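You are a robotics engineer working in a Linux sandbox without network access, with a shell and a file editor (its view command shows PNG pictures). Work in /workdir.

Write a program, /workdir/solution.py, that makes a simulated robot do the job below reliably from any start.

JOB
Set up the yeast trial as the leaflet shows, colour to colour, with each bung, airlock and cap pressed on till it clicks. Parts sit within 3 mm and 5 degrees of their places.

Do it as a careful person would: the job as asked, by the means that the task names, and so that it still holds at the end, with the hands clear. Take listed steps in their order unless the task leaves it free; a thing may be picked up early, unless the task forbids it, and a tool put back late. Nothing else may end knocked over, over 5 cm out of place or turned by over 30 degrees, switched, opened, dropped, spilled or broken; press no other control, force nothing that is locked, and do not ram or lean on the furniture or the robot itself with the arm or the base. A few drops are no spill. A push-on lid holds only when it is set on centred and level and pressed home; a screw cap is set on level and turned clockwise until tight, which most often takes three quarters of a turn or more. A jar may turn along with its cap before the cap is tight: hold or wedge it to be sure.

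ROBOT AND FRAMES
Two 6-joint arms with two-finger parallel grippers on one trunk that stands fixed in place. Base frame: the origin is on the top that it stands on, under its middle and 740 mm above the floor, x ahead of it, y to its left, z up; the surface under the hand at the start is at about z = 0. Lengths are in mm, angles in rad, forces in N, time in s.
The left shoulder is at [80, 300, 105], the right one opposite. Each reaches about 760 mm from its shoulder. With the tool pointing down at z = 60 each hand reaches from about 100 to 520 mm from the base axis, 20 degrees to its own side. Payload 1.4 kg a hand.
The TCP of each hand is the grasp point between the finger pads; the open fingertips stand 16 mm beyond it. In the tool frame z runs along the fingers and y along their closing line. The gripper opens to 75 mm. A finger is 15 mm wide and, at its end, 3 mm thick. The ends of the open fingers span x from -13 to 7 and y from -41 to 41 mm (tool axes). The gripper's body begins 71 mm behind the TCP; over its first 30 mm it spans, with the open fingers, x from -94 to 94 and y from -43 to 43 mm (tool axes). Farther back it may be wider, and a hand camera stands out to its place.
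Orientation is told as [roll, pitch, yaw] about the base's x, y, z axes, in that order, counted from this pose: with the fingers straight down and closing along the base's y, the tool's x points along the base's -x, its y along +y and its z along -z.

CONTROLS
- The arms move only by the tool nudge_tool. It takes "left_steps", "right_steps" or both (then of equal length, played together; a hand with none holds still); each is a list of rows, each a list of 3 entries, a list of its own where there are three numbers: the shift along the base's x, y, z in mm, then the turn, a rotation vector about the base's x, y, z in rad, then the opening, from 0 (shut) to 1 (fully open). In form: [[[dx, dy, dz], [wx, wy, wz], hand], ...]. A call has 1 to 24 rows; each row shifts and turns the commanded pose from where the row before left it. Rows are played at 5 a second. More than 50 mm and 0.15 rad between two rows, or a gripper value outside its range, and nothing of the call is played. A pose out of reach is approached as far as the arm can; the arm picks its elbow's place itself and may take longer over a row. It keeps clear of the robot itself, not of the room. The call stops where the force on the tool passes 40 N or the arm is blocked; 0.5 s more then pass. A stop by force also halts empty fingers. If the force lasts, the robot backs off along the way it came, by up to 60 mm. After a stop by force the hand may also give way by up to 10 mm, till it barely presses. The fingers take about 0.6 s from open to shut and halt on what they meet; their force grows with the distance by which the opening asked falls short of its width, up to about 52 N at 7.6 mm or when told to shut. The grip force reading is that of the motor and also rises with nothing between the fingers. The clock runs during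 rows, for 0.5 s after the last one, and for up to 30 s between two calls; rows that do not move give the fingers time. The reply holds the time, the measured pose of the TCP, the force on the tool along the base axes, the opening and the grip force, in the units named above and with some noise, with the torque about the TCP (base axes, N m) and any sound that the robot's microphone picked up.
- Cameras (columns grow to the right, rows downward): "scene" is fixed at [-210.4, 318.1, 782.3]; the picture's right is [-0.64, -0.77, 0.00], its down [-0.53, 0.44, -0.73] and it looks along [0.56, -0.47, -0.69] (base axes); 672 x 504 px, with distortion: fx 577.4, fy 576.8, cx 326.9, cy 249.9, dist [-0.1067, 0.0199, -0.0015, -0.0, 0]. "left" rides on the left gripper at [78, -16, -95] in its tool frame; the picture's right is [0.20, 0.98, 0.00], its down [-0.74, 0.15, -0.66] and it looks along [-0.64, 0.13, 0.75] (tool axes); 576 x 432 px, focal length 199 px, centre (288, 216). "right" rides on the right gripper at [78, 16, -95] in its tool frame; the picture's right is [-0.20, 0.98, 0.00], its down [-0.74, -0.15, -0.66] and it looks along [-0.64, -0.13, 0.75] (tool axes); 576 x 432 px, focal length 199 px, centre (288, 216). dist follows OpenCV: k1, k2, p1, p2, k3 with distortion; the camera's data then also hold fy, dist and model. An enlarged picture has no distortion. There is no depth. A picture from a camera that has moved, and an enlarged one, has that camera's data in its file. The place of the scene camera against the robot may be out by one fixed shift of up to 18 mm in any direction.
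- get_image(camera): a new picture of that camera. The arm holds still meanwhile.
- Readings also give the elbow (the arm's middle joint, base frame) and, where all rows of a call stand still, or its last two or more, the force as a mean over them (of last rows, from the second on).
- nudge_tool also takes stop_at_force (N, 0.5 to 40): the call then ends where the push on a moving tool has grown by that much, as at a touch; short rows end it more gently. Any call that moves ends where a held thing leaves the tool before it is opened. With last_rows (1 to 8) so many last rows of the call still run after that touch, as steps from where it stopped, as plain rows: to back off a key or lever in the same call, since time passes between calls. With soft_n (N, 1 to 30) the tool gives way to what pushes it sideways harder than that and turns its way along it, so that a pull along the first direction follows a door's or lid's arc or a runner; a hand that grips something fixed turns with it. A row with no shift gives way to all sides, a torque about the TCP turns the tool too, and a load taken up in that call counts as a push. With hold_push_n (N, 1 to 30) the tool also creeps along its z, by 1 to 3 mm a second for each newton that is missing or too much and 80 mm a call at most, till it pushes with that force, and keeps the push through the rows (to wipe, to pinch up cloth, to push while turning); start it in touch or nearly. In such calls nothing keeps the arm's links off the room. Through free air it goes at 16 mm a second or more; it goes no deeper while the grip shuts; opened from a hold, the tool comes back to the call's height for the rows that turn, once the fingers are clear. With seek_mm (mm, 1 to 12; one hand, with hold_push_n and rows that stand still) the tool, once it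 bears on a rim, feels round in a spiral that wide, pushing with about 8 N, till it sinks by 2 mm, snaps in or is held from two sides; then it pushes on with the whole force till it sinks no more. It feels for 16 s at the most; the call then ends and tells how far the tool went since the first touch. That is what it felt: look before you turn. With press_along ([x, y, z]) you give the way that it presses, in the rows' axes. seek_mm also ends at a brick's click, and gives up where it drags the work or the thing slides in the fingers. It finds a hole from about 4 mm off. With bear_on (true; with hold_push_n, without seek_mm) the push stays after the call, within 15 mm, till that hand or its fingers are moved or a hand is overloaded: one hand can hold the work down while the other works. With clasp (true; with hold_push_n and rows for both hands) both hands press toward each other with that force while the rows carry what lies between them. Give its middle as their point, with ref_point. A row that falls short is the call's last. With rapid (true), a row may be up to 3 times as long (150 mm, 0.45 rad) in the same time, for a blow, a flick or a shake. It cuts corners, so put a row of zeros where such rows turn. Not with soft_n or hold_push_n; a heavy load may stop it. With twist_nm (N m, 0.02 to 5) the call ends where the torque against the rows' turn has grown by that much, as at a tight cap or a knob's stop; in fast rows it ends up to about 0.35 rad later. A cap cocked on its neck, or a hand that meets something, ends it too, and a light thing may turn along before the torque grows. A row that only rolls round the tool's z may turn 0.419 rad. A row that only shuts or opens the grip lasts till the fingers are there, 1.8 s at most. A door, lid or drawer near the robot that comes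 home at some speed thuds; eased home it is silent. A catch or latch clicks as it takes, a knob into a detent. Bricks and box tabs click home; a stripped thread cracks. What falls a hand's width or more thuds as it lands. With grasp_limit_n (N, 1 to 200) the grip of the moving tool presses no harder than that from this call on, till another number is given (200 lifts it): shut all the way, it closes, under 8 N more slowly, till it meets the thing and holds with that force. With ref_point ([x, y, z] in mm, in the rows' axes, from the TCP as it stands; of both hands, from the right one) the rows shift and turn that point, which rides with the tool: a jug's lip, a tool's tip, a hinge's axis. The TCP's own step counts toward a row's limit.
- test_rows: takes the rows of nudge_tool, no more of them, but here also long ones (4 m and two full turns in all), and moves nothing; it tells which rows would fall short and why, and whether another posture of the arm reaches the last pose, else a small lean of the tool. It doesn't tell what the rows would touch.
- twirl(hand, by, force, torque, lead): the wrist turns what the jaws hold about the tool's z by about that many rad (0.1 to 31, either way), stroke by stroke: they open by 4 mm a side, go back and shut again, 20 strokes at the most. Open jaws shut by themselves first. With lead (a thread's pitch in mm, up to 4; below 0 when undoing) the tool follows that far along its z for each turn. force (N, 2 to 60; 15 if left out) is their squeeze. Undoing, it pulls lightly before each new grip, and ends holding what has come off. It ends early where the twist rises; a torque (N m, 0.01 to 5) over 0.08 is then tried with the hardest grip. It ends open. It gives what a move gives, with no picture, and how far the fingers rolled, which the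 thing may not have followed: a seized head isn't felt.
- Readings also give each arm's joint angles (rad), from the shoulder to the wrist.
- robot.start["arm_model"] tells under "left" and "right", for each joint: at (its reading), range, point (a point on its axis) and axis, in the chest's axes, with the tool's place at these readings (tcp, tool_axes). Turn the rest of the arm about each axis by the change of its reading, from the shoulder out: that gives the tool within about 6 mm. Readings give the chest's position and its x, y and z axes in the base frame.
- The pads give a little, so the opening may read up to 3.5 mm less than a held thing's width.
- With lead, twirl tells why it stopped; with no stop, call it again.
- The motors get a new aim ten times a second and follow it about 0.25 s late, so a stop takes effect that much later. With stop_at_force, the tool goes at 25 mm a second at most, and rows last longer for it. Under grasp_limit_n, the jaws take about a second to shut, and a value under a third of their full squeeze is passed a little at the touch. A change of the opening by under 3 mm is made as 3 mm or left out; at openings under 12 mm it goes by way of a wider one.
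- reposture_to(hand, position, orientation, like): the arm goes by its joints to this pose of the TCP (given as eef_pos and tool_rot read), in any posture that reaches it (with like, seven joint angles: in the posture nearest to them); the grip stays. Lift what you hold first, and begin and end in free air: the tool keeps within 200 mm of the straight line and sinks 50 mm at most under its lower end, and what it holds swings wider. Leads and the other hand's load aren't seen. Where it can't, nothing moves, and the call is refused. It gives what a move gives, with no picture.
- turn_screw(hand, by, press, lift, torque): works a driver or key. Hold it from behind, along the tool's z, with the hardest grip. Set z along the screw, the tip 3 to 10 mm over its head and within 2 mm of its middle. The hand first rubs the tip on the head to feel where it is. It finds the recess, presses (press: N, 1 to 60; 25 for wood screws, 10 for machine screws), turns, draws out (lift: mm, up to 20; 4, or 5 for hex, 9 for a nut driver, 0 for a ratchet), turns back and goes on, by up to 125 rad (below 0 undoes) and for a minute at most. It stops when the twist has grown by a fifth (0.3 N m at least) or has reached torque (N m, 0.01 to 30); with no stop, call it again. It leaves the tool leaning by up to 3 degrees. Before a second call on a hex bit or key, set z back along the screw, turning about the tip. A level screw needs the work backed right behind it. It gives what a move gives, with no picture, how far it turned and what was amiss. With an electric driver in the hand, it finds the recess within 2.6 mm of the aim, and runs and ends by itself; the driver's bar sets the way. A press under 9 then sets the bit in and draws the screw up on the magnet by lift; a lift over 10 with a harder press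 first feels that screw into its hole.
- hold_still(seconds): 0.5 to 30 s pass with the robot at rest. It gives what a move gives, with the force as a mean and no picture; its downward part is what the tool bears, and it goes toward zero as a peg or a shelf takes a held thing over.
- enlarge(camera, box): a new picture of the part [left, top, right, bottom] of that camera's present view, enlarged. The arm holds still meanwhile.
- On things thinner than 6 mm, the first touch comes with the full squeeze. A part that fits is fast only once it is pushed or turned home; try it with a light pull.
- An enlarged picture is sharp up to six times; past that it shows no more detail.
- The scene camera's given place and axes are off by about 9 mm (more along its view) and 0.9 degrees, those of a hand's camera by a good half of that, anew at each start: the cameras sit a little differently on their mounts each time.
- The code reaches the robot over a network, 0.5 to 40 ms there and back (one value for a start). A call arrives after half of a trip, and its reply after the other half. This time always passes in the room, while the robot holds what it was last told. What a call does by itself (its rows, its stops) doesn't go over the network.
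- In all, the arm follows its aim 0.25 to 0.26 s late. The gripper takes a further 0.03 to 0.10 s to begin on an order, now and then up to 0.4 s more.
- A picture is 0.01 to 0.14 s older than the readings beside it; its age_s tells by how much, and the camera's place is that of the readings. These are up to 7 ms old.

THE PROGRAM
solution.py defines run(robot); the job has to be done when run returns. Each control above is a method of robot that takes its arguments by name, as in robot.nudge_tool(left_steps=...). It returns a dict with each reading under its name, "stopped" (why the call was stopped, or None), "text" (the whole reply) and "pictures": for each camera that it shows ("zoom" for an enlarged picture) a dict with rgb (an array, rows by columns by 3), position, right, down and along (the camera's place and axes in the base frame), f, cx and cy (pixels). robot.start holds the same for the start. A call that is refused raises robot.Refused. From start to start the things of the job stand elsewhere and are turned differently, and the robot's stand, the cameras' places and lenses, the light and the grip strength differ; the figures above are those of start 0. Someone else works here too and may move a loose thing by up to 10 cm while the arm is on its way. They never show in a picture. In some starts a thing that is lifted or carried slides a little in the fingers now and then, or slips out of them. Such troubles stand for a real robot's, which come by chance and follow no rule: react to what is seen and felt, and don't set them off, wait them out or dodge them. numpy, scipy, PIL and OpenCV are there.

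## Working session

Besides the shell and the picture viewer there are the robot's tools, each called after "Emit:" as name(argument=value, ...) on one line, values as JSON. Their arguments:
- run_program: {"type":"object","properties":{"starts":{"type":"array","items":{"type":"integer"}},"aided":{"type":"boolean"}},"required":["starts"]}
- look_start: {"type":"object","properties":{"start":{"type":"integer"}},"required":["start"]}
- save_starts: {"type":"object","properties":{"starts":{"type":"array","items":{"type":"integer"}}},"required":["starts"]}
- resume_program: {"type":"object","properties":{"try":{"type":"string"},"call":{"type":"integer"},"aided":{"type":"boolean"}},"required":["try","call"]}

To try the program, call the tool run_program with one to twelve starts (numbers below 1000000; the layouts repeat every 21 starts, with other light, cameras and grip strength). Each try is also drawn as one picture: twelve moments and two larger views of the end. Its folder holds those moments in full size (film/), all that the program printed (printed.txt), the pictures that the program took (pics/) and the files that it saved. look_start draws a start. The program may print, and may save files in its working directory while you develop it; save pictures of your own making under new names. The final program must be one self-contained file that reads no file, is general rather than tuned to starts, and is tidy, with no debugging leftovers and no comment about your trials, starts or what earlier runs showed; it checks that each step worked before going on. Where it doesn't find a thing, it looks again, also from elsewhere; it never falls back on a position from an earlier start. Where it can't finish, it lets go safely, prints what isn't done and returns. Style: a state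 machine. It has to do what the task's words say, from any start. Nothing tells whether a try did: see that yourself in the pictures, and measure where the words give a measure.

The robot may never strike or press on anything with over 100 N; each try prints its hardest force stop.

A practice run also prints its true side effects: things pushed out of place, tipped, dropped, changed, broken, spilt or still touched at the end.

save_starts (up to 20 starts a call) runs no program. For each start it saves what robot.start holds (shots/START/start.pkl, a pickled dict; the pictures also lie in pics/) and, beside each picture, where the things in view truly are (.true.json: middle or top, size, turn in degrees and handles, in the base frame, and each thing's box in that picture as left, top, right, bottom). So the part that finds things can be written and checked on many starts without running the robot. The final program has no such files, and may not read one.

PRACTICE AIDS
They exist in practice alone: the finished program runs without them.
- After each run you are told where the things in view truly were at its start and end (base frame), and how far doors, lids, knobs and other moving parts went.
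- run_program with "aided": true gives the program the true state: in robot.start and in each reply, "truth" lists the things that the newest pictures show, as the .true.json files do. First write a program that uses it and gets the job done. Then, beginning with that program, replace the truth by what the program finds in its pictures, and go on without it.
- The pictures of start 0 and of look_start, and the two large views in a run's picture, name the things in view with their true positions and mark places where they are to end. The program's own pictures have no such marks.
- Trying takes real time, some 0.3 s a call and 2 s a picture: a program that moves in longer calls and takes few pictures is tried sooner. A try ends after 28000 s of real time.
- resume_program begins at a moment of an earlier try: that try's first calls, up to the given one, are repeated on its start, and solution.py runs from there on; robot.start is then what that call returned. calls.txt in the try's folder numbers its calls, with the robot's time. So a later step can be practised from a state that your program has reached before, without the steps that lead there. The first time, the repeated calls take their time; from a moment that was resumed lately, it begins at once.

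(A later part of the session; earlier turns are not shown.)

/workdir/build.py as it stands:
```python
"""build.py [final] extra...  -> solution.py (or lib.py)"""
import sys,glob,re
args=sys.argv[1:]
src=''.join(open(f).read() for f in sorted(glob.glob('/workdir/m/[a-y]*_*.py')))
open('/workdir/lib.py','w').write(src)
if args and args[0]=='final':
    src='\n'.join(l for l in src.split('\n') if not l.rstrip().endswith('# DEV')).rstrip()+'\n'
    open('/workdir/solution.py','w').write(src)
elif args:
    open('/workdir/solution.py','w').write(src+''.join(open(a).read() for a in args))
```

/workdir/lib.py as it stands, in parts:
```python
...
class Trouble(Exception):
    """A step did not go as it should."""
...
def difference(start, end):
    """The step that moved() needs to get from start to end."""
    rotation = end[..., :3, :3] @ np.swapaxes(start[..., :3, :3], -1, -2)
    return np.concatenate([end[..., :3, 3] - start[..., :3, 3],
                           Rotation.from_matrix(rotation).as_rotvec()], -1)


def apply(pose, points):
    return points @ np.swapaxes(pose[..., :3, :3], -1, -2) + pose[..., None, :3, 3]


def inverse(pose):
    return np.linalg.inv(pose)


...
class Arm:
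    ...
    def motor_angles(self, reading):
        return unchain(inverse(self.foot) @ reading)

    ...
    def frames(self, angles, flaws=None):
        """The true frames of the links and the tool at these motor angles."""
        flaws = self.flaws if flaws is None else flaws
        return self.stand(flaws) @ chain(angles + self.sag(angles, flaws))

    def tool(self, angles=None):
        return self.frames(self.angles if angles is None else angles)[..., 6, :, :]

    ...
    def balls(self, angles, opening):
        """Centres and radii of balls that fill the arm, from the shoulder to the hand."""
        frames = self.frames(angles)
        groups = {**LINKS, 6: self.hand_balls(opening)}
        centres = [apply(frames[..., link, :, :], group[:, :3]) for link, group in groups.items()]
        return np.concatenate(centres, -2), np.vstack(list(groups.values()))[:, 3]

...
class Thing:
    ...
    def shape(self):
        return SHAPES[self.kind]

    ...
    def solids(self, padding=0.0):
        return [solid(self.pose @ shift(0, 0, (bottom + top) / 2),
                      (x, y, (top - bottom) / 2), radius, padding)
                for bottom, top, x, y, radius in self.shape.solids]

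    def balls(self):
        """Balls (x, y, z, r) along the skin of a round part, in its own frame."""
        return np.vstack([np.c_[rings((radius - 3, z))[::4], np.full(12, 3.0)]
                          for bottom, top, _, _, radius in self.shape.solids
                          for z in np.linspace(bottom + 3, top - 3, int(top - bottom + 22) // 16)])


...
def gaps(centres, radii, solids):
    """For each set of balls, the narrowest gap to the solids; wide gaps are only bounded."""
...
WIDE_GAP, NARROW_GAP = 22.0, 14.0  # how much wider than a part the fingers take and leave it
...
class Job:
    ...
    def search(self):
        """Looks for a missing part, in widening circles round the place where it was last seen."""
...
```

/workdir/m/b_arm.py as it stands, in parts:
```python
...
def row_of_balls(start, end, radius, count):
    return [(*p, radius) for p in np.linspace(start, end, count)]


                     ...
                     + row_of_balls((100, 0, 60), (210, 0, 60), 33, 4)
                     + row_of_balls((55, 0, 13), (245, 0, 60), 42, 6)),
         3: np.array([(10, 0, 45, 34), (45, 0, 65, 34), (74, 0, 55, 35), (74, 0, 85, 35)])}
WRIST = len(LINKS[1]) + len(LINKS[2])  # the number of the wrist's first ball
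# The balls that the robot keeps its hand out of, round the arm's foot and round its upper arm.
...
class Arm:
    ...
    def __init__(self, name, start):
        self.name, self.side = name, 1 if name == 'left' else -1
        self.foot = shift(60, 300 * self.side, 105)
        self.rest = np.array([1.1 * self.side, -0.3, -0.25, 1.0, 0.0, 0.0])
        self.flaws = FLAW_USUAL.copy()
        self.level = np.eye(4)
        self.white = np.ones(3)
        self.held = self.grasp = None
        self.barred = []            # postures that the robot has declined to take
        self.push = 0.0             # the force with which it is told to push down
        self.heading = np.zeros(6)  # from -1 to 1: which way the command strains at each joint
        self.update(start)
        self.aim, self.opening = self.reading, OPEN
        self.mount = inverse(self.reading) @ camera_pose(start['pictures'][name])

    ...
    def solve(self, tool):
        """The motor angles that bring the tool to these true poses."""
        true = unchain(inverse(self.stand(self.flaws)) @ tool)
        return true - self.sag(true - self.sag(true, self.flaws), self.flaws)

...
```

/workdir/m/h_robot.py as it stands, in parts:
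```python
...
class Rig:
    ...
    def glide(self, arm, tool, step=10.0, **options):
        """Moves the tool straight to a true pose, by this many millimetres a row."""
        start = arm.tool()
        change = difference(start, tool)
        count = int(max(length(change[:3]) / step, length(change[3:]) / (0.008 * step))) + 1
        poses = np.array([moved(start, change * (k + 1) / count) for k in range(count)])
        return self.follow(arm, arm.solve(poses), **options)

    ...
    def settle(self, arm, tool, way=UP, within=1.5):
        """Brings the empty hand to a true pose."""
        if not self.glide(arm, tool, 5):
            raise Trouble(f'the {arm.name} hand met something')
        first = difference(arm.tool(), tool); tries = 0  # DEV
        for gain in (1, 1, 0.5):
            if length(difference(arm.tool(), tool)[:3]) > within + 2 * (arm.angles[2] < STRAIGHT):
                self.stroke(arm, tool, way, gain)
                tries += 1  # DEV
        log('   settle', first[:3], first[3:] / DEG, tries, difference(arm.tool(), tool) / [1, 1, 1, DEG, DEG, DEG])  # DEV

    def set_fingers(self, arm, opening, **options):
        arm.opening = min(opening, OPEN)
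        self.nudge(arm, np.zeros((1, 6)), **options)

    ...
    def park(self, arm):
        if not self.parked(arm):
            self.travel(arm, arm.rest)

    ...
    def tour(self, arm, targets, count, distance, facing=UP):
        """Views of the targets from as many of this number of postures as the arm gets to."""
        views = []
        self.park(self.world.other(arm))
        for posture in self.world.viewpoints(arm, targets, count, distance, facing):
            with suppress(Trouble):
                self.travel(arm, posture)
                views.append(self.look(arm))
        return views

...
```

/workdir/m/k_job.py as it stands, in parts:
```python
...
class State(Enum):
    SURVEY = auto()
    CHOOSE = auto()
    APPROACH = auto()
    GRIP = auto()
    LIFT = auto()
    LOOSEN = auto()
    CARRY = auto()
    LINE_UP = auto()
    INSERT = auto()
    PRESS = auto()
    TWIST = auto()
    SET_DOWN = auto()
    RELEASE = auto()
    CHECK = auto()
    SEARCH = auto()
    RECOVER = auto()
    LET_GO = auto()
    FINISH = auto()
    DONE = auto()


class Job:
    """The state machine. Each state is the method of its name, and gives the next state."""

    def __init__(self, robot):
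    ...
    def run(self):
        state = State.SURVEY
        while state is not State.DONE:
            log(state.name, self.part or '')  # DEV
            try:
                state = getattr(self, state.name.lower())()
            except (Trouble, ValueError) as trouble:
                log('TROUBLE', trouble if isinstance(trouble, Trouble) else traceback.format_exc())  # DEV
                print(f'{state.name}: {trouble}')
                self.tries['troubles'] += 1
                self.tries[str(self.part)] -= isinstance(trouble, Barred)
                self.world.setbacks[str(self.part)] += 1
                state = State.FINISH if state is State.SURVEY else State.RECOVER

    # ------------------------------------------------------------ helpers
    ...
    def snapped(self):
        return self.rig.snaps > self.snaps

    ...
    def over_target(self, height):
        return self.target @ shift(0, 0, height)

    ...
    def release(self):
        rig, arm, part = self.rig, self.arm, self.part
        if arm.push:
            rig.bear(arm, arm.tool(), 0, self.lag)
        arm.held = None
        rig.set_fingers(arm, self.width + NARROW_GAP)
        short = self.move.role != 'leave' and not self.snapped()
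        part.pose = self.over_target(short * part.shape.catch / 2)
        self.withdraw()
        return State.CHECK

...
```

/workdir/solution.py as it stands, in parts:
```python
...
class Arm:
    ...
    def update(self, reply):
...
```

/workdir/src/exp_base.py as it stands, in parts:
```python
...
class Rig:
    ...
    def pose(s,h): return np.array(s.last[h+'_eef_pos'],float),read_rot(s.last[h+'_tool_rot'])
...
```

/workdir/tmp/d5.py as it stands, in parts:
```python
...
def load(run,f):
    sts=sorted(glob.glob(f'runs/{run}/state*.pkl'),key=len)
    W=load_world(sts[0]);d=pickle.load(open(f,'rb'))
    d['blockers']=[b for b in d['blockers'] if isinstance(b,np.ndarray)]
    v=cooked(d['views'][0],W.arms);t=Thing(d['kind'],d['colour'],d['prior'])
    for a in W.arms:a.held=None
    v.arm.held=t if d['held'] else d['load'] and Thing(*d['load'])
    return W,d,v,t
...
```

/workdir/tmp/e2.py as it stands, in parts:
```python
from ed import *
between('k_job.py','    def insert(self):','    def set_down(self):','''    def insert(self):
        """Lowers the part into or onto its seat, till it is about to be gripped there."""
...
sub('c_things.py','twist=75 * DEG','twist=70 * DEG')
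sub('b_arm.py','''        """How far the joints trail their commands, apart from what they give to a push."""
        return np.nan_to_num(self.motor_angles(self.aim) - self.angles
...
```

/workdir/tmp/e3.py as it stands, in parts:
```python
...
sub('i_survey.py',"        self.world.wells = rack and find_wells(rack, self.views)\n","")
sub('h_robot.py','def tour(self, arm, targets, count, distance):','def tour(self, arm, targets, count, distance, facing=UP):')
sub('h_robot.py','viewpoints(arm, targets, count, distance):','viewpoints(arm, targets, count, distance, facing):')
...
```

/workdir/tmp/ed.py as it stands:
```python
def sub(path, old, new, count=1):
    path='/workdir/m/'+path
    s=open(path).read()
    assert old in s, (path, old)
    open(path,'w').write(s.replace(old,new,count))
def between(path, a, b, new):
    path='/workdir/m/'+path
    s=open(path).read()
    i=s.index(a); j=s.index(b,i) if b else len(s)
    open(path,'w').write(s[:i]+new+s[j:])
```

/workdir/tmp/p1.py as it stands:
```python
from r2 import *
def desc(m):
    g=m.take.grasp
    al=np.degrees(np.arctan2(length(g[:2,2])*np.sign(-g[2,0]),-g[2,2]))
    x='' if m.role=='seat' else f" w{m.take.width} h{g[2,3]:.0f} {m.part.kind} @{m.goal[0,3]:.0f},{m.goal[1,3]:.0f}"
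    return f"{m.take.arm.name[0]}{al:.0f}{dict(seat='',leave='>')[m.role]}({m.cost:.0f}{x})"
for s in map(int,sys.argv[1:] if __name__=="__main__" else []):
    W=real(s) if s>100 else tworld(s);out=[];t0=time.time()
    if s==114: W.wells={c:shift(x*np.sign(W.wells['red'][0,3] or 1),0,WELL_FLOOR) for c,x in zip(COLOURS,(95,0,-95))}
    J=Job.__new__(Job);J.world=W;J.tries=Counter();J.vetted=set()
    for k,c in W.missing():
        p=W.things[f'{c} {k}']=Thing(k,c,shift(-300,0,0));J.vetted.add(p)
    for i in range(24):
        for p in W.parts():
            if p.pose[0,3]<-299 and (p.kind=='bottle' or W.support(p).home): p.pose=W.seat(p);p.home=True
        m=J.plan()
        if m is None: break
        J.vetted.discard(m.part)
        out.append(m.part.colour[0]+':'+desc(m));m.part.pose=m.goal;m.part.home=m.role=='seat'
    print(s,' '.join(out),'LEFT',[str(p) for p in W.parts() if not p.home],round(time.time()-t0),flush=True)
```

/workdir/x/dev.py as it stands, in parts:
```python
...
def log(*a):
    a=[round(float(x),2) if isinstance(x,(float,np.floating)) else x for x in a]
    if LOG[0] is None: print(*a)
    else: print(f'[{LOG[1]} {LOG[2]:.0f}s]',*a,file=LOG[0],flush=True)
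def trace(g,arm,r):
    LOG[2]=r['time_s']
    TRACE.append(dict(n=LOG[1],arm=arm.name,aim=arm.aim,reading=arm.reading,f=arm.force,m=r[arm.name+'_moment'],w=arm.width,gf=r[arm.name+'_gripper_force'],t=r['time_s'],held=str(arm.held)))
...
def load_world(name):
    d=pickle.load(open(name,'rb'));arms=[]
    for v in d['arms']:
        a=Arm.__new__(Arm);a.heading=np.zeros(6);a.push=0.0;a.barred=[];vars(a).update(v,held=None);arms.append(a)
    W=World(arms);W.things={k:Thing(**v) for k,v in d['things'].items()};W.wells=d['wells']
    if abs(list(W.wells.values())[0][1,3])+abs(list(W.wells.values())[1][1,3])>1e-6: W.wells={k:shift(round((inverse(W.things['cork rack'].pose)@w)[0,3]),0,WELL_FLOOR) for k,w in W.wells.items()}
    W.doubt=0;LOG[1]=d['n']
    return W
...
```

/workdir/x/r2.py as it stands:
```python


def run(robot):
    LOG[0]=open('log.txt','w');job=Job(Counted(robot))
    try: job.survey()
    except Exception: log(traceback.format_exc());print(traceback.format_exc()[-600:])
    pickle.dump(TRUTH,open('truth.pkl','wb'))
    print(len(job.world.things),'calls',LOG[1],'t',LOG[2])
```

```bash
cd /workdir; ls runs/040_start195/film; cat > tmp/q1.py <<'E'
from r2 import *
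W=load_world('runs/040_start195/state743.pkl')
T=pickle.load(open('runs/040_start195/trace.pkl','rb'))
for t in T:
    if t['n'] in(753,759,1009):
        a=W.arms[1];q=a.motor_angles(t['reading']);c,r=a.balls(q[None],t['w']);F=a.frames(q)
        print(t['n'],t['m'],t['f'],F[3,:3,3],F[4,:3,3])
        for nm in ('blue cap','blue airlock','blue bottle'):
            rack=W.things[nm]
            g=np.array([gaps(c[:,k:k+1],r[k:k+1],rack.solids())[0] for k in range(len(r))])
            for k in np.argsort(g)[:2]: print('  ',nm,k,g[k].round(1),apply(inverse(a.tool(q)),c[0,k]),r[k],c[0,k],rack.middle)
E
./py tmp/q1.py; grep -n -A3 -E "^(753|755|759) " runs/040_start195/calls.txt | cut -c1-300
```

```text
00_0s.png
01_43s.png
02_84s.png
03_166s.png
04_240s.png
05_362s.png
06_503s.png
07_693s.png
08_900s.png
09_1114s.png
10_1307s.png
11_1463s.png
753 [-0.02, 0.0, 0.03] [ 0.4 -1.5  5.9] [ 356. -345.  256.] [ 395.9 -351.   194. ]
   blue cap 150 8.3 [[ -44.    0. -180.]] 31.0 [ 388.4 -350.3  205.5] [ 372.6 -292.6  210.7]
   blue cap 14 8.9 [[ -44.1    1.9 -240.2]] 42.0 [ 356. -345.  256.] [ 372.6 -292.6  210.7]
   blue airlock 150 13.0 [[ -44.    0. -180.]] 31.0 [ 388.4 -350.3  205.5] [ 372.6 -291.5  183.7]
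   blue airlock 14 14.1 [[ -44.1    1.9 -240.2]] 42.0 [ 356. -345.  256.] [ 372.6 -291.5  183.7]
   blue bottle 154 8.0 [[  42.7    9.3 -118.7]] 14.0 [ 350.5 -336.5  106.8] [ 371.6 -291.4   68.6]
   blue bottle 156 11.2 [[  84.   16. -110.]] 22.0 [ 321.5 -326.7   77. ] [ 371.6 -291.4   68.6]
759 [0.03, -0.01, 0.01] [ 0.4 -0.7  9. ] [ 357.2 -345.6  250.7] [ 395.7 -351.4  187.8]
   blue cap 14 5.2 [[ -44.1    2.  -240.2]] 42.0 [ 357.2 -345.6  250.7] [ 372.6 -292.6  210.7]
   blue cap 150 8.9 [[ -44.    0. -180.]] 31.0 [ 388.5 -350.7  199.4] [ 372.6 -292.6  210.7]
   blue airlock 14 10.5 [[ -44.1    2.  -240.2]] 42.0 [ 357.2 -345.6  250.7] [ 372.6 -291.5  183.7]
   blue airlock 150 13.4 [[ -44.    0. -180.]] 31.0 [ 388.5 -350.7  199.4] [ 372.6 -291.5  183.7]
   blue bottle 154 8.4 [[  42.7    9.3 -118.7]] 14.0 [ 348.6 -336.2  101.7] [ 371.6 -291.4   68.6]
   blue bottle 146 9.6 [[ -4.  33. -75.]] 13.0 [ 413.5 -319.5   89.4] [ 371.6 -291.4   68.6]
1009 [-0.02, 0.02, 0.02] [ 0.1 -0.8  7.6] [ 359.5 -345.5  251.1] [ 396.2 -351.   187.1]
   blue cap 14 5.0 [[ -44.1    1.8 -240.2]] 42.0 [ 359.5 -345.5  251.1] [ 372.6 -292.6  210.7]
   blue cap 150 8.8 [[ -44.   -0. -180.]] 31.0 [ 389.3 -350.3  199. ] [ 372.6 -292.6  210.7]
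   blue airlock 14 10.3 [[ -44.1    1.8 -240.2]] 42.0 [ 359.5 -345.5  251.1] [ 372.6 -291.5  183.7]
   blue airlock 150 13.2 [[ -44.   -0. -180.]] 31.0 [ 389.3 -350.3  199. ] [ 372.6 -291.5  183.7]
   blue bottle 146 7.0 [[ -4.  33. -75.]] 13.0 [ 410.6 -319.1   88.1] [ 371.6 -291.4   68.6]
   blue bottle 154 9.7 [[  42.7    9.3 -118.7]] 14.0 [ 346.3 -336.4  102.4] [ 371.6 -291.4   68.6]
753:753 900.3 s nudge_tool
754-754 900.3 s test_rows
755:755 902.9 s nudge_tool
756-756 902.9 s test_rows
757-757 905.4 s nudge_tool
758-758 905.5 s test_rows
759:759 908.0 s nudge_tool
760-760 912.5 s nudge_tool
761-761 913.7 s nudge_tool
762-762 913.7 s test_rows
```

View /workdir/runs/040_start195/film/08_900s.png

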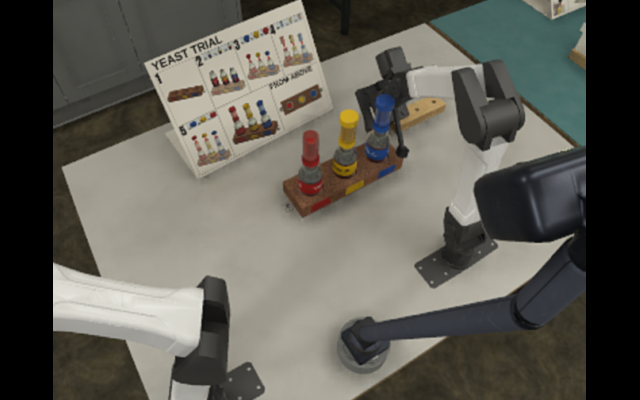

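```bash
cd /workdir; for r in 168 155; do grep -B7 "missed" runs/040_start$r/log.txt | cut -c1-220; done; cat > tmp/q2.py <<'E'
import re,glob,numpy as np
rows=[]
for f in sorted(glob.glob('runs/03[5-9]_*/log.txt')+glob.glob('runs/040_*/log.txt')):
    L=open(f).read().split('\n')
    for i,l in enumerate(L):
        m=re.search(r'settle \[([^\]]*)\] \[([^\]]*)\] (\d) \[([^\]]*)\]',l)
        if m:
            a=np.array(m[1].split(),float);e=np.array(m[4].split(),float)
            g=re.search(r'grip ([\d.]+) \S+ \[([^\]]*)\]',L[i+1])
            if g: rows.append((f[5:17],l.split()[0],L[i-1].split('GRIP')[-1],a,int(m[3]),e[:3],float(g[1]),np.array(g[2].split(),float)))
print(len(rows))
A=np.array([r[3] for r in rows]);F=np.array([r[7] for r in rows])
print(np.percentile(A,[1,5,50,95,99],axis=0));print(np.percentile(F,[1,5,50,95,99],axis=0))
for r in rows:
    if np.linalg.norm(r[3])>6 or r[6]<5 or np.linalg.norm(r[7])>6 or np.linalg.norm(r[5])>3: print(*r)
E
python3 tmp/q2.py
```

```text
[197 303s]    move blue cap right leave 13.39 0 w 41 h 33.19 tilt -20.0 [-70.5  -5.4  47.   64.6   7.5  23.6] [160.  30.]
[197 303s] APPROACH blue cap
[204 322s]    measure blue cap 0.77 1.0 1.0 [ 141.1 -386.     8. ] lean 0.5 d [-0.2 -0.2 -1.2] T0:[141.0, -388.0, 8.0] tilt 0 yaw 52.0
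[207 323s]    measure blue cap 0.73 1.0 1.0 [ 141.6 -386.2    8.1] lean 0.6 d [ 0.5 -0.2  0.2] T0:[141.0, -388.0, 8.0] tilt 0 yaw 52.0
[207 323s] GRIP blue cap
[211 328s]    settle [-0.3  1.7  0.3] [0.  0.1 0.4] 1 [-0.8 -0.3 -0.5  0.2  0.1  0.2]
[212 332s]    grip 0.0 10.6 [-0.3 -0.3  0.7]
[212 332s] TROUBLE the fingers missed the blue cap
--
[228 350s]    move blue cap right leave 14.53 0 w 41 h 32.95 tilt -28.0 [-66.2   5.9  41.5  67.6   7.4  15.5] [160.  30.]
[228 350s] APPROACH blue cap
[235 365s]    measure blue cap 0.88 1.0 1.0 [ 144.5 -384.8    8.2] lean 1.2 d [0.5 0.2 1.3] T0:[145.0, -387.0, 8.0] tilt 0 yaw 52.0
[238 366s]    measure blue cap 0.83 1.0 1.0 [ 145.6 -384.8    8.1] lean 0.7 d [ 1.  -0.1 -0.1] T0:[145.0, -387.0, 8.0] tilt 0 yaw 52.0
[238 366s] GRIP blue cap
[240 368s]    settle [ 0.2  0.5 -1. ] [ 0.3 -0.1  0.1] 0 [ 0.2  0.5 -1.   0.3 -0.1  0.1]
[241 372s]    grip 0.0 24.8 [ 0.1 -0.3  1.3]
[241 372s] TROUBLE the fingers missed the blue cap
[317 520s]    move yellow airlock right leave 17.85 0 w 9 h -2.44 tilt 132.0 [ 28.4  72.2 -58.8  29.5 -35.8  71.3] [ 438.  -308.1]
[317 520s] APPROACH yellow airlock
[328 547s]    measure yellow airlock 0.73 0.5 0.97 [727.1 -58.6  15.8] lean 90.1 d [ 1.2  0.6 -1. ] T0:[716.0, -58.0, 17.0] tilt 90 yaw 124.0
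[331 549s]    measure yellow airlock 0.73 0.49 0.81 [727.6 -58.1  15.9] lean 90.1 d [0.5 0.5 0.1] T0:[716.0, -58.0, 17.0] tilt 90 yaw 124.0
[331 549s] GRIP yellow airlock
[335 554s]    settle [-2.3 -3.1 -6.6] [-0.6  1.1 -0.3] 1 [ 0.1  1.7  1.4  0.1 -0.  -0.2]
[336 555s]    grip 0.0 28.3 [-1.1 -0.2  1. ]
[336 555s] TROUBLE the fingers missed the yellow airlock
395
[[-5.126 -2.7   -8.318]
 [-2.1   -1.73  -2.43 ]
 [-0.5   -0.1   -0.1  ]
 [ 1.43   1.5    1.53 ]
 [ 2.2    2.406  2.518]]
[[-3.612 -2.212 -0.206]
 [-2.5   -1.43  -0.   ]
 [-0.3    0.     0.6  ]
 [ 1.03   1.43   2.53 ]
 [ 2.106  2.4    8.4  ]]
039_start155 [248  red cap [-4.5 -1.  -4.5] 1 [ 0.7 -0.1  0.1] 38.8 [ 0.1 -0.2  1.3]
039_start155 [325  blue cap [-1.2 -0.6 -1.3] 3 [-0.3  0.9 -3.7] 40.0 [-2.2 -1.4  0.6]
039_start168 [249  blue cap [-2.1 -0.7 -0.2] 3 [-0.6 -1.6 -0.1] 0.0 [ 0.1 -0.4  0.9]
039_start179 [213  blue airlock [-0.5  2.3 -4.4] 3 [-2.  -0.1 -3.5] 7.8 [ 0.4 -0.2  0.3]
039_start179 [1093  yellow cap [ 1.1 -0.6  1.5] 3 [-1.4 -2.1  1.8] 40.0 [-3.8  2.4  0.3]
039_start187 [620  red bung [ 0.3 -1.1 -2.5] 3 [ 0.5  0.8 -1.8] 32.8 [ 0.   5.3 19.6]
040_start155 [335  yellow airlock [-2.3 -3.1 -6.6] 1 [0.1 1.7 1.4] 0.0 [-1.1 -0.2  1. ]
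040_start168 [211  blue cap [-0.3  1.7  0.3] 1 [-0.8 -0.3 -0.5] 0.0 [-0.3 -0.3  0.7]
040_start168 [240  blue cap [ 0.2  0.5 -1. ] 0 [ 0.2  0.5 -1. ] 0.0 [ 0.1 -0.3  1.3]
040_start179 [260  blue airlock [ 1.8 -0.7  2.5] 0 [ 1.8 -0.7  2.5] 7.5 [-3.9  0.4  0.8]
040_start179 [854  yellow cap [-1.3 -0.2 -1.6] 3 [-0.8  1.9 -3.8] 40.3 [-0.3  0.2  0.6]
040_start195 [759  red cap [-8.   0.5 -9.8] 3 [-4.3  0.2 -2.5] 0.0 [ 0.4 -1.3  8.9]
040_start195 [790  red cap [-7.1  0.6 -8.6] 3 [-8.4  0.6 -8.7] 0.0 [ 0.  -0.7  6.4]
040_start195 [819  red cap [-5.  -1.2 -8.3] 3 [-0.9 -0.3 -1.5] 0.0 [-0.3 -0.6  8.4]
040_start195 [877  red cap [-7.6  1.8 -8.8] 3 [-3.4 -0.1 -2.3] 0.0 [ 1.5 -1.2  8.6]
040_start195 [1009  red cap [-7.4  2.6 -8.9] 3 [-0.  -0.1 -0.5] 0.0 [-0.  -0.9  8.4]
```

```bash
cd /workdir; for r in 161 187 191; do echo == $r; grep -B6 -A4 "TROUBLE" runs/040_start$r/log.txt | grep -v "measure" | cut -c1-250; done
```

```text
== 161
[347 465s] GRIP yellow bung
[353 472s]    settle [0.6 1.3 1.6] [-0.   0.2 -0.3] 2 [-0.2  0.2  0.7 -0.   0.4 -0.2]
[354 474s]    grip 34.9 8.9 [-0.7 -0.8  0.5]
[354 474s] LIFT yellow bung
[357 475s] CARRY yellow bung
[357 475s] TROUBLE the yellow bung cannot be put there the way it is held
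[357 475s] RECOVER yellow bung
[360 477s] CARRY yellow bung
[360 477s]    stance 0.96 [50.1 -3.  36.7 46.2 -1.3  4.2]
--
[570 670s] PRESS yellow bung
[571 670s]    push 7.5 off [-0.3  0.2  3.3] [ 0.2 -0.2  0.9] F [ 1.8 -0.9 18.6] w 36.7 T0:[371.0, -201.0, 140.0] tilt 1 yaw 55.0 T0:[371.0, -201.0, 72.0] tilt 0 yaw 144.0
[572 670s] SOUND heard: snap
[572 671s]    push 15.0 off [ 0.7  0.1 -0. ] [0.1 0.1 0.9] F [-0.7 -1.8 14.4] w 36.7 T0:[371.0, -201.0, 136.0] tilt 1 yaw 55.0 T0:[371.0, -201.0, 72.0] tilt 0 yaw 144.0
[572 671s] RELEASE yellow bung
[575 673s] BARRED right 5 right hand would fall short: row 4 (row 4: joint 4 at its end (1 is at the shoulder); short by 11.0 mm and 0.017 rad; no clear posture reaches the last pose from here; it does with the tool turned by [0.262, 0.035, 0.017] ra
[575 673s] TROUBLE the right arm would fall short
[575 673s] RECOVER yellow bung
[575 673s] LET_GO yellow bung
[577 674s] CHOOSE yellow bung
[577 674s]    move yellow bung right refit 0.0 0 w 38 h 31.4 tilt 20.0 [ 18.    0.2   7.   60.4   4.2 -14.8] [ 367.4 -198.7]
--
[698 784s]    check [-0.8 -0.8  1.3] 1.28 True True
[698 784s] CHOOSE yellow airlock
[698 784s]    move blue airlock right seat 3.9 0 w 34 h 57.0 tilt 90.0 [-10.8 -13.9  50.3  51.4  -0.3  47.1] [ 364.7 -295.7]
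[698 784s] APPROACH blue airlock
[707 800s] TROUBLE the blue airlock is not where it was
[707 800s] RECOVER blue airlock
[707 800s] LET_GO blue airlock
[711 804s] CHOOSE blue airlock
[711 804s] SEARCH blue airlock
== 187
[211 341s] CHOOSE red airlock
[211 341s]    move yellow airlock right leave 23.19 0 w 34 h 93.11 tilt -36.0 [ -3.9  75.2 -68.6  33.8   3.4  13.2] [ 302.  -261.9]
[211 341s] APPROACH yellow airlock
[221 363s] GRIP yellow airlock
[221 363s] TROUBLE the right arm cannot reach there
[221 363s] RECOVER yellow airlock
[221 363s] LET_GO yellow airlock
[227 368s] CHOOSE yellow airlock
[227 368s]    move yellow airlock right leave 23.97 0 w 34 h 93.11 tilt -36.0 [ -2.6  74.1 -66.4  32.   -1.1   9.2] [ 302.  -261.9]
--
[235 382s] GRIP yellow airlock
[237 384s]    settle [ 2.7 -0.8 -0. ] [-0.1 -0.1  0.1] 0 [ 2.7 -0.8 -0.  -0.1 -0.1  0.1]
[238 386s]    grip 33.3 33.2 [-1.1  0.1  1. ]
[238 386s] LIFT yellow airlock
[241 388s] CARRY yellow airlock
[241 388s] TROUBLE the yellow airlock cannot be put there the way it is held
[241 388s] RECOVER yellow airlock
[244 390s] LET_GO yellow airlock
[253 401s] CHOOSE yellow airlock
--
[497 694s]    check [-2.3 -1.2  0.5] 0.51 True True
[497 694s] CHOOSE blue bung
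[497 694s]    move yellow bung left seat 4.39 0 w 38 h 29.66 tilt 40.0 [-73.7 -28.2  60.8  34.  -32.7  50.8] [416.9 -91.7]
[497 694s] APPROACH yellow bung
[506 710s] TROUBLE the yellow bung is not where it was
[506 710s] RECOVER yellow bung
[506 710s] LET_GO yellow bung
[510 713s] CHOOSE yellow bung
[510 713s] SEARCH yellow bung
--
[747 1009s] LINE_UP yellow airlock
[752 1013s]    line [-0.9  2.1 31. ] 1.28 T0:[405.0, -91.0, 202.0] tilt 1 yaw 131.0 T0:[405.0, -92.0, 136.0] tilt 0 yaw 51.0
[754 1016s]    line [-0.1 -0.6 27.6] 0.12 T0:[405.0, -93.0, 198.0] tilt 0 yaw 131.0 T0:[405.0, -92.0, 136.0] tilt 0 yaw 51.0
[756 1018s]    line [ 0.2  0.1 28.6] 0.09 T0:[405.0, -92.0, 199.0] tilt 0 yaw 131.0 T0:[405.0, -92.0, 136.0] tilt 0 yaw 51.0
[758 1020s]    line [ 0.6 -0.1 26.4] 0.28 T0:[405.0, -93.0, 197.0] tilt 0 yaw 131.0 T0:[405.0, -92.0, 136.0] tilt 0 yaw 51.0
[758 1020s] TROUBLE the yellow bung is not to be seen
[758 1020s] RECOVER yellow airlock
[761 1022s] CARRY yellow airlock
[761 1022s]    stance 5.5 [-46.4   7.1  31.7  44.   -7.5 -46.6]
== 191
[464 572s] GRIP blue bung
[466 574s]    settle [-0.8  0.6 -0.1] [-0.2  0.2  0.1] 0 [-0.8  0.6 -0.1 -0.2  0.2  0.1]
[467 576s]    grip 33.8 8.5 [-1.  -1.4  0.7]
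[467 576s] LIFT blue bung
[469 579s] TROUBLE the blue bung did not come away
[469 579s] RECOVER blue bung
[469 579s] LET_GO blue bung
[474 583s] CHOOSE blue bung
[474 583s] SEARCH blue bung
```

```bash
cd /workdir; ./lz 040_start161 570 610 | cut -c1-220; echo; ./lz 040_start187 235 270| cut -c1-220; echo;  ./lz 040_start187 745 760| cut -c1-220; echo; ./lz 040_start191 455 500| cut -c1-220; ./mo 040_start187 750-758
```

```text
570 twist 4 off [1.7 0.7 -0.7] [0.1 -0.1 -2.5] F [-2. -1.5 -1.2] w 36.7 [371, -201, 143] tilt 1 yaw 54 [371, -201, 72] tilt 0 yaw 144.0
570 PRESS yellow bung
571 push 7.5 off [-0.3 0.2 3.3] [0.2 -0.2 0.9] F [1.8 -0.9 18.6] w 36.7 [371, -201, 140] tilt 1 yaw 55 [371, -201, 72] tilt 0 yaw 144.0
572 SOUND heard: snap
572 push 15.0 off [0.7 0.1 -0. ] [0.1 0.1 0.9] F [-0.7 -1.8 14.4] w 36.7 [371, -201, 136] tilt 1 yaw 55 [371, -201, 72] tilt 0 yaw 144.0
572 RELEASE yellow bung
575 BARRED right 5 right hand would fall short: row 4 (row 4: joint 4 at its end (1 is at the shoulder); short by 11.0 mm and 0.017 rad; no clear posture reaches the last pose from here; it does with the
575 TROUBLE the right arm would fall short
575 RECOVER yellow bung
575 LET_GO yellow bung
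577 move yellow bung right refit 0.0 0 w 38 h 31.4 tilt 20 [18. 0.2 7. 60.4 4.2 -14.8] [367.4 -198.7]
582 m yellow bung 0.94 1.0 0.96 [370.3 -199.6 136.7] lean 0.9 d [3.1 -1.1 -0.7] [371, -201, 136] tilt 1 yaw 55.0
585 m yellow bung 0.95 1.0 0.95 [371.3 -200.7 136.5] lean 1.1 d [1. -1.1 -0.2] [371, -201, 136] tilt 1 yaw 55.0
592 grip 35.3 13.5 [0.6 0. 0.8]
592 INSERT yellow bung
594 in 9 [4.1 -2.2 -9.9] [-1.1 -0.4 -0. ] F [-2.5 -1. -0. ] w 35.3 [372, -201, 136] tilt 1 yaw 55 [371, -201, 72] tilt 0 yaw 145.0
595 m yellow bung 0.89 1.0 0.66 [369.9 -200.6 136.9] lean 0.9 d [-1.5 0.2 0.3] [372, -201, 136] tilt 1 yaw 55.0
598 in 6 [2.5 -2.4 -6.5] [-0.9 0.1 -0. ] F [1.5 0.8 1.6] w 34.6 [371, -201, 136] tilt 1 yaw 55 [371, -201, 72] tilt 0 yaw 145.0
598 TWIST yellow bung
600 twist 14 off [-0.1 1.5 0.7] [0.4 0.2 1.2] F [-2.3 -1. -0.2] w 34.6 [368, -202, 137] tilt 1 yaw -14 [368, -202, 73] tilt 0 yaw 76.0
602 twist 4 off [-0.3 1.5 -0.2] [0.5 0. -1.8] F [1.2 1.7 2.1] w 34.6 [369, -201, 136] tilt 1 yaw 3 [369, -201, 72] tilt 0 yaw 93.0
602 PRESS yellow bung
603 push 7.5 off [0.4 0.3 -0. ] [0.2 -0.2 0.8] F [0.3 1.7 4.5] w 34.6 [369, -201, 136] tilt 0 yaw 4 [369, -201, 72] tilt 0 yaw 94.0
604 push 15.0 off [0.5 1.4 0.8] [0.3 -0.4 0.9] F [0.7 0.2 11.7] w 34.6 [369, -201, 136] tilt 0 yaw 4 [369, -201, 72] tilt 0 yaw 94.0
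605 push 22.5 off [0.2 0.4 2.2] [0.4 -0.5 0.8] F [-1.3 1.2 21.5] w 34.6 [369, -201, 136] tilt 1 yaw 4 [369, -201, 72] tilt 0 yaw 94.0
606 push 30.0 off [0.3 0.6 0.1] [0.2 0.1 0.9] F [-1.9 -0.5 21.4] w 34.6 [369, -201, 136] tilt 1 yaw 4 [369, -201, 72] tilt 0 yaw 94.0
606 RELEASE yellow bung
610 CHECK yellow bung

235 m yellow airlock 0.78 0.51 0.64 [799.5 -325.9 15.8] lean 89.7 d [1. 0.1 -0.9] [781, -328, 17] tilt 90 yaw 6.0
238 grip 33.3 33.2 [-1.1 0.1 1. ]
238 LIFT yellow airlock
241 m yellow airlock 0.47 0.7 1 [778.3 -333.7 51.2] lean 84.4 d [2.5 -0.6 -4.1] [756, -327, 40] tilt 88 yaw 31.0
241 CARRY yellow airlock
241 TROUBLE the yellow airlock cannot be put there the way it is held
241 RECOVER yellow airlock
244 m yellow airlock 0.51 0.59 1 [760.4 -335.6 101.2] lean 87.0 d [0.3 -4.2 4.3] [744, -327, 101] tilt 89 yaw 67.0
244 LET_GO yellow airlock
253 SEARCH yellow airlock
264 yellow True [('airlock', 758, -323, 14, 0.59)]
264 yellow False [('airlock', 757, -324, 15, 0.6)]
264 found yellow airlock [769.5 -321.2 14.2] lean 90 [749, -325, 17] tilt 90 yaw 97.0
264 move yellow bottle right seat 1.52 0 w 35 h 123.72 tilt 40 [63.3 11.1 8.9 32.5 -0.1 0.5] [418.4 -90.7]

747 LINE_UP yellow airlock
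748 m yellow airlock 0.59 0.45 1 [418.4 -91.8 214.9] lean 0.3 d [0.3 -0.7 -2.6] [404, -93, 216] tilt 1 yaw 132.0
752 line [-0.9 2.1 31. ] 1.28 [405, -91, 202] tilt 1 yaw 131 [405, -92, 136] tilt 0 yaw 51.0
754 line [-0.1 -0.6 27.6] 0.12 [405, -93, 198] tilt 0 yaw 131 [405, -92, 136] tilt 0 yaw 51.0
756 line [0.2 0.1 28.6] 0.09 [405, -92, 199] tilt 0 yaw 131 [405, -92, 136] tilt 0 yaw 51.0
758 line [0.6 -0.1 26.4] 0.28 [405, -93, 197] tilt 0 yaw 131 [405, -92, 136] tilt 0 yaw 51.0
758 TROUBLE the yellow bung is not to be seen
758 RECOVER yellow airlock

461 m blue bung 0.94 1.0 1 [453.1 146.9 14.2] lean 0.2 d [1.9 -1.2 0.1] [456, 152, 14] tilt 0 yaw -135.0
464 m blue bung 0.98 1.0 1 [452. 147.9 13.9] lean 0.2 d [-1.1 1. -0.3] [456, 152, 14] tilt 0 yaw -135.0
467 grip 33.8 8.5 [-1. -1.4 0.7]
467 LIFT blue bung
469 STOP stopped in row 5 (right hand): the held thing left the tool; the commanded pose is now the md one ['stopped in row 5 (right hand)']
469 TROUBLE the blue bung did not come away
469 RECOVER blue bung
469 LET_GO blue bung
474 SEARCH blue bung
489 blue True [('bung', 442, 141, 22, 0.88)]
489 blue False [('bung', 442, 141, 22, 0.9)]
489 found blue bung [442.3 141.3 14.8] lean 0 [447, 145, 14] tilt 0 yaw -131.0
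489 move blue bung right seat 4.47 0 w 38 h 29.66 tilt 40 [52.7 45.8 -24.1 26.6 -14.2 24.4] [363.2 -197.8]
500 m blue bung 0.95 1.0 1 [443.3 140.4 14.1] lean 0.2 d [1. -0.9 -0.7] [447, 145, 14] tilt 0 yaw -131.0Traceback (most recent call last):
  File "/workdir/./mo", line 12, in <module>
    cv2.imwrite('tmp/mo.png',np.vstack([np.hstack(ims[i:i+n]) for i in range(0,len(ims),n)]))
                             ~~~~~~~~~^^^^^^^^^^^^^^^^^^^^^^^^^^^^^^^^^^^^^^^^^^^^^^^^^^^^^^
    return _nx.concatenate(arrs, 0, dtype=dtype, casting=casting)
           ~~~~~~~~~~~~~~~^^^^^^^^^^^^^^^^^^^^^^^^^^^^^^^^^^^^^^^
ValueError: need at least one array to concatenate
```

```bash
cd /workdir; cp -r m tmp/m_bak10; cat > tmp/e.py <<'E'
from ed import *
sub('b_arm.py',"""                     + row_of_balls((55, 0, 13), (245, 0, 60), 42, 6)),
""","""                     + row_of_balls((55, 0, 13), (245, 0, 60), 42, 6)
                     + row_of_balls((245, -17, 60), (245, 17, 60), 38, 2)),
""")
sub('h_robot.py','''        """Brings the empty hand to a true pose."""
        if not self.glide(arm, tool, 5):
            raise Trouble(f'the {arm.name} hand met something')
''','''        """Brings the empty hand to a true pose, unless something holds the arm up."""
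        free = self.glide(arm, tool, 5)
        if not free or (arm.force[2] > 4.5 and difference(arm.tool(), tool)[2] < -5.5):
            arm.barred.append(arm.solve(tool))
            raise Trouble(f'the {arm.name} arm met something')
''')
sub('b_arm.py',"# postures that the robot has declined to take","# postures that it has not been able to take")
sub('k_job.py',"""        arm.held = None
        rig.set_fingers(arm, self.width + NARROW_GAP)
        short = self.move.role != 'leave' and not self.snapped()
        part.pose = self.over_target(short * part.shape.catch / 2)
""","""        seating = self.move.role != 'leave'
        arm.held, part.home = None, seating and self.snapped()
        part.pose = self.over_target((seating and not part.home) * part.shape.catch / 2)
        rig.set_fingers(arm, self.width + NARROW_GAP)
""")
sub('k_job.py',"""                state = State.FINISH if state is State.SURVEY else State.RECOVER
""","""                state = AFTER_TROUBLE.get(state, State.RECOVER)
""")
sub('k_job.py',"""    DONE = auto()

""","""    DONE = auto()


AFTER_TROUBLE = {State.SURVEY: State.FINISH, State.LET_GO: State.CHOOSE}

""")
sub('k_job.py',"""            with suppress(Trouble):
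                self.rig.park(arm)
""","""            with suppress(Trouble, ValueError):
                self.rig.park(arm)
""")
E
PYTHONPATH=tmp python3 tmp/e.py; grep -n "part.home = seating" m/k_job.py; python3 build.py; time ./py tmp/p1.py $(seq 0 20) 2>&1 | tail -40 | cut -c1-200
```

```text
378:        part.home = seating and self.snapped()
0 r:r-110>(13 w34 h57 airlock @378,38) r:r40(2) y:r30(2) b:r50(2) r:r20(3) b:r20(3) y:l50(5) b:r90(4) r:r90(4) y:r90(4) y:r30(3) r:r30(4) LEFT [] 15
1 r:l40(2) b:r40(2) y:l40(2) y:l20(3) r:l20(3) b:l30(4) y:r80(4) r:r100(7) b:r80(4) r:l30(3) b:r30(3) y:r30(4) LEFT [] 16
2 b:r-70>(11 w34 h61 airlock @272,188) r:r40(2) y:l50(2) b:r30(2) y:r20(3) r:l20(3) b:r40(4) b:l90(4) y:r90(4) r:r60(4) b:r30(3) y:r30(3) r:r30(4) LEFT [] 23
3 r:l40(2) b:r40(2) y:r40(2) y:r10(3) b:r10(3) r:r20(3) b:r90(5) r:r-50(6) y:r-50(8) b:r30(3) y:r30(3) LEFT [] 18
4 r:l50(2) b:l80(2) y:r10(3) r:r20(3) b:r20(3) y:r90(4) r:r-50(6) b:r-80(9) b:r30(3) r:r30(4) y:r30(4) LEFT [] 13
5 r:r40(2) b:r40(2) y:r30(2) b:r20(3) r:r20(3) y:l50(5) y:r60(5) b:r70(5) r:r90(7) y:r30(3) r:r30(3) b:r30(4) LEFT [] 15
6 y:r40(2) r:l40(2) b:r30(2) b:r10(3) y:r10(3) r:r20(3) y:r90(4) b:r-50(6) r:r-70(7) y:r30(3) b:r30(3) r:r30(8) LEFT [] 16
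7 r:r40(2) b:r40(2) y:l50(2) y:r10(3) b:r30(3) r:l40(4) r:r90(4) b:r90(4) y:r-50(7) b:r30(3) r:r30(3) y:r30(4) LEFT [] 16
8 r:l50>(15 w41 h19 cap @220,-150) y:r-104>(17 w9 h5 airlock @310,-284) b:l40(2) r:r40(2) y:r70(2) b:l30(4) y:r90(4) r:l100(5) b:l-50(6) r:l30(3) y:r40(4) b:r50(7) LEFT [] 23
9 b:r40(2) r:l40(2) y:r40(2) r:l30(4) y:l40(4) b:r30(4) y:r90(4) r:r90(7) b:r-80(13) b:r30(3) r:r30(3) y:r30(4) LEFT [] 33
10 b:r-10>(11 w41 h22 cap @250,60) r:r40(2) y:r40(2) b:r20(2) y:r20(3) b:r30(4) r:r30(4) r:r90(5) b:r90(7) y:r100(7) b:r30(3) r:r30(3) y:r30(5) LEFT [] 15
11 b:r138>(14 w9 h3 airlock @220,16) r:l40(2) b:r50(2) y:l50(2) y:r20(3) r:r20(3) b:r20(3) b:r90(4) r:r100(9) y:r90(11) r:r30(4) b:r40(4) y:l50(7) LEFT [] 26
12 r:r40(2) y:r40(2) b:r40(2) b:r10(3) y:r10(3) r:r20(3) y:r90(4) r:r90(4) b:r-80(7) y:r30(3) b:r30(4) r:r30(4) LEFT [] 13
13 r:r140>(14 w34 h42 airlock @182,98) b:r100>(13 w34 h36 airlock @272,-158) y:r40(2) r:l30(2) b:l60(2) r:r20(3) y:r20(3) b:r40(4) r:l90(4) b:r90(4) y:r90(4) y:r30(3) r:r30(4) b:r40(4) LEFT [] 34
14 y:r-10>(11 w41 h22 cap @190,0) r:l50(2) b:r50(2) y:l70(2) y:r20(3) r:r20(3) b:r30(4) y:r90(4) b:r90(4) r:r100(7) r:r30(3) y:r30(3) b:r30(3) LEFT [] 14
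15 y:r-20>(11 w41 h21 cap @220,-120) r:l40(2) b:r40(2) y:r40(2) b:r10(3) y:r20(3) r:r20(3) y:r90(4) r:r60(5) b:r100(7) r:r30(3) b:r30(3) y:r30(4) LEFT [] 14
16 y:r-80>(11 w34 h60 airlock @160,14) r:r40(2) y:r40(2) b:r40(2) y:r10(3) r:r20(3) b:r30(4) y:l90(4) r:r90(4) b:r90(8) r:r30(3) y:r30(4) b:r40(4) LEFT [] 15
17 r:l40(2) y:l50(2) b:r40(2) r:r10(3) y:r10(3) b:r30(3) r:r90(4) b:r-60(6) y:r-80(8) r:r30(3) y:r30(4) b:r30(4) LEFT [] 13
18 y:r-50>(11 w34 h82 airlock @362,128) y:r40(2) r:r30(2) b:l80(2) y:r10(3) r:r20(3) b:r50(12) y:l90(4) b:r-50(6) r:r-80(8) y:r30(3) r:r30(3) LEFT [] 12
19 y:r-38>(18 w34 h93 airlock @288,-338) y:r40(2) r:l40(2) b:r40(2) r:l20(3) b:r20(3) y:l40(5) y:r70(4) b:r-50(6) r:r100(7) y:r30(3) b:r40(4) r:r50(7) LEFT [] 22
Traceback (most recent call last):
  File "/workdir/tmp/p1.py", line 8, in <module>
    W=real(s) if s>100 else tworld(s);out=[];t0=time.time()
                            ~~~~~~^^^
  File "/workdir/tmp/w.py", line 3, in tworld
    T=truth(s);st=pickle.load(open(f'shots/{s}/start.pkl','rb'));arms=[Arm(h,st) for h in ('left','right')]
                              ~~~~^^^^^^^^^^^^^^^^^^^^^^^^^^^^^
FileNotFoundError: [Errno 2] No such file or directory: 'shots/20/start.pkl'
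real	6m7.671s
user	6m3.118s
sys	0m4.319s
```

```bash
cd /workdir; python3 build.py final; cat > tmp/lint.py <<'E'
import ast,re,collections,builtins,sys
src=open('/workdir/solution.py').read();tree=ast.parse(src)
L=src.split('\n');print(len(L),'lines')
lim=int(sys.argv[1]) if len(sys.argv)>1 else 100
print('long',collections.Counter(min(len(l)//2*2,130) for l in L if len(l)>lim))
loads=collections.Counter();stores=set()
for n in ast.walk(tree):
    if isinstance(n,ast.Name): (loads.update([n.id]) if isinstance(n.ctx,ast.Load) else stores.add(n.id))
    if isinstance(n,ast.Attribute) and isinstance(n.ctx,ast.Load): loads.update([n.attr])
    if isinstance(n,ast.Attribute) and isinstance(n.ctx,ast.Store): stores.add(n.attr)
    if isinstance(n,(ast.FunctionDef,ast.ClassDef)): stores.add(n.name)
    if isinstance(n,ast.arg): stores.add(n.arg)
    if isinstance(n,ast.alias): stores.add(n.asname or n.name)
print('never read',sorted(s for s in stores if not loads[s]))
names={n.id for n in ast.walk(tree) if isinstance(n,ast.Name) and isinstance(n.ctx,ast.Load)}
print('undefined',names-stores-set(dir(builtins)))
for f in ast.walk(tree):
    if isinstance(f,ast.FunctionDef):
        st={n.id for n in ast.walk(f) if isinstance(n,ast.Name) and isinstance(n.ctx,ast.Store)}|{a.arg for a in f.args.args}
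        ld={n.id for n in ast.walk(f) if isinstance(n,ast.Name) and isinstance(n.ctx,ast.Load)}
        if u:=st-ld-{'_','self'}: print('unused in',f.name,u)
for i,l in enumerate(L):
    if l.startswith(('def ','class ','@dataclass','# ----')) and i>2 and not L[i-1].startswith('@'):
        b=0
        while L[i-1-b]=='': b+=1
        if b!=2 and not L[i-1-b].startswith('# ---'): print('blank',i+1,b,l[:50])
for i,l in enumerate(L):
    if len(l)>lim: print(i+1,len(l),l)
E
python3 tmp/lint.py 104
```

```text
2306 lines
long Counter({104: 3, 108: 2, 106: 1, 110: 1})
never read ['_', '__init__', '__str__', 'approach', 'carry', 'check', 'choose', 'finish', 'grip', 'insert', 'let_go', 'lift', 'line_up', 'loosen', 'press', 'recover', 'release', 'set_down', 'survey']
undefined {'refusal', 'trouble'}
blank 106 1 # ------------------------------------------------
blank 649 3 # ------------------------------------------------
blank 771 1 # ------------------------------------------------
blank 1135 1 # ------------------------------------------------
746 109         offsets, strengths = edge_strengths(view, points, normals, reach, thing.shape.plain and thing.colour)
1014 105         readings += [(votes[range(3), order].sum(), order) for order in itertools.permutations(range(3))]
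1722 107                     or world.clearance(arm, postures, self.opening, self.solids).min() < 3 - world.daring):
1788 105             pose = shift(spot) @ turn(2, yaw * DEG) @ turn(1, tilt) @ shift(0, 0, -part.shape.height / 2)
1832 109             moves.append(replace(first, cost=DETOUR_COST + first.cost / 2 + (second.cost if second else 99)))
1958 111         colour, in_sight = coloured_share(part, pose, view, blockers), wireframe(part, pose, view, blockers)[2]
2021 105         """Takes the hand straight away, as far as it has this room. Tells whether nothing held it up."""
```

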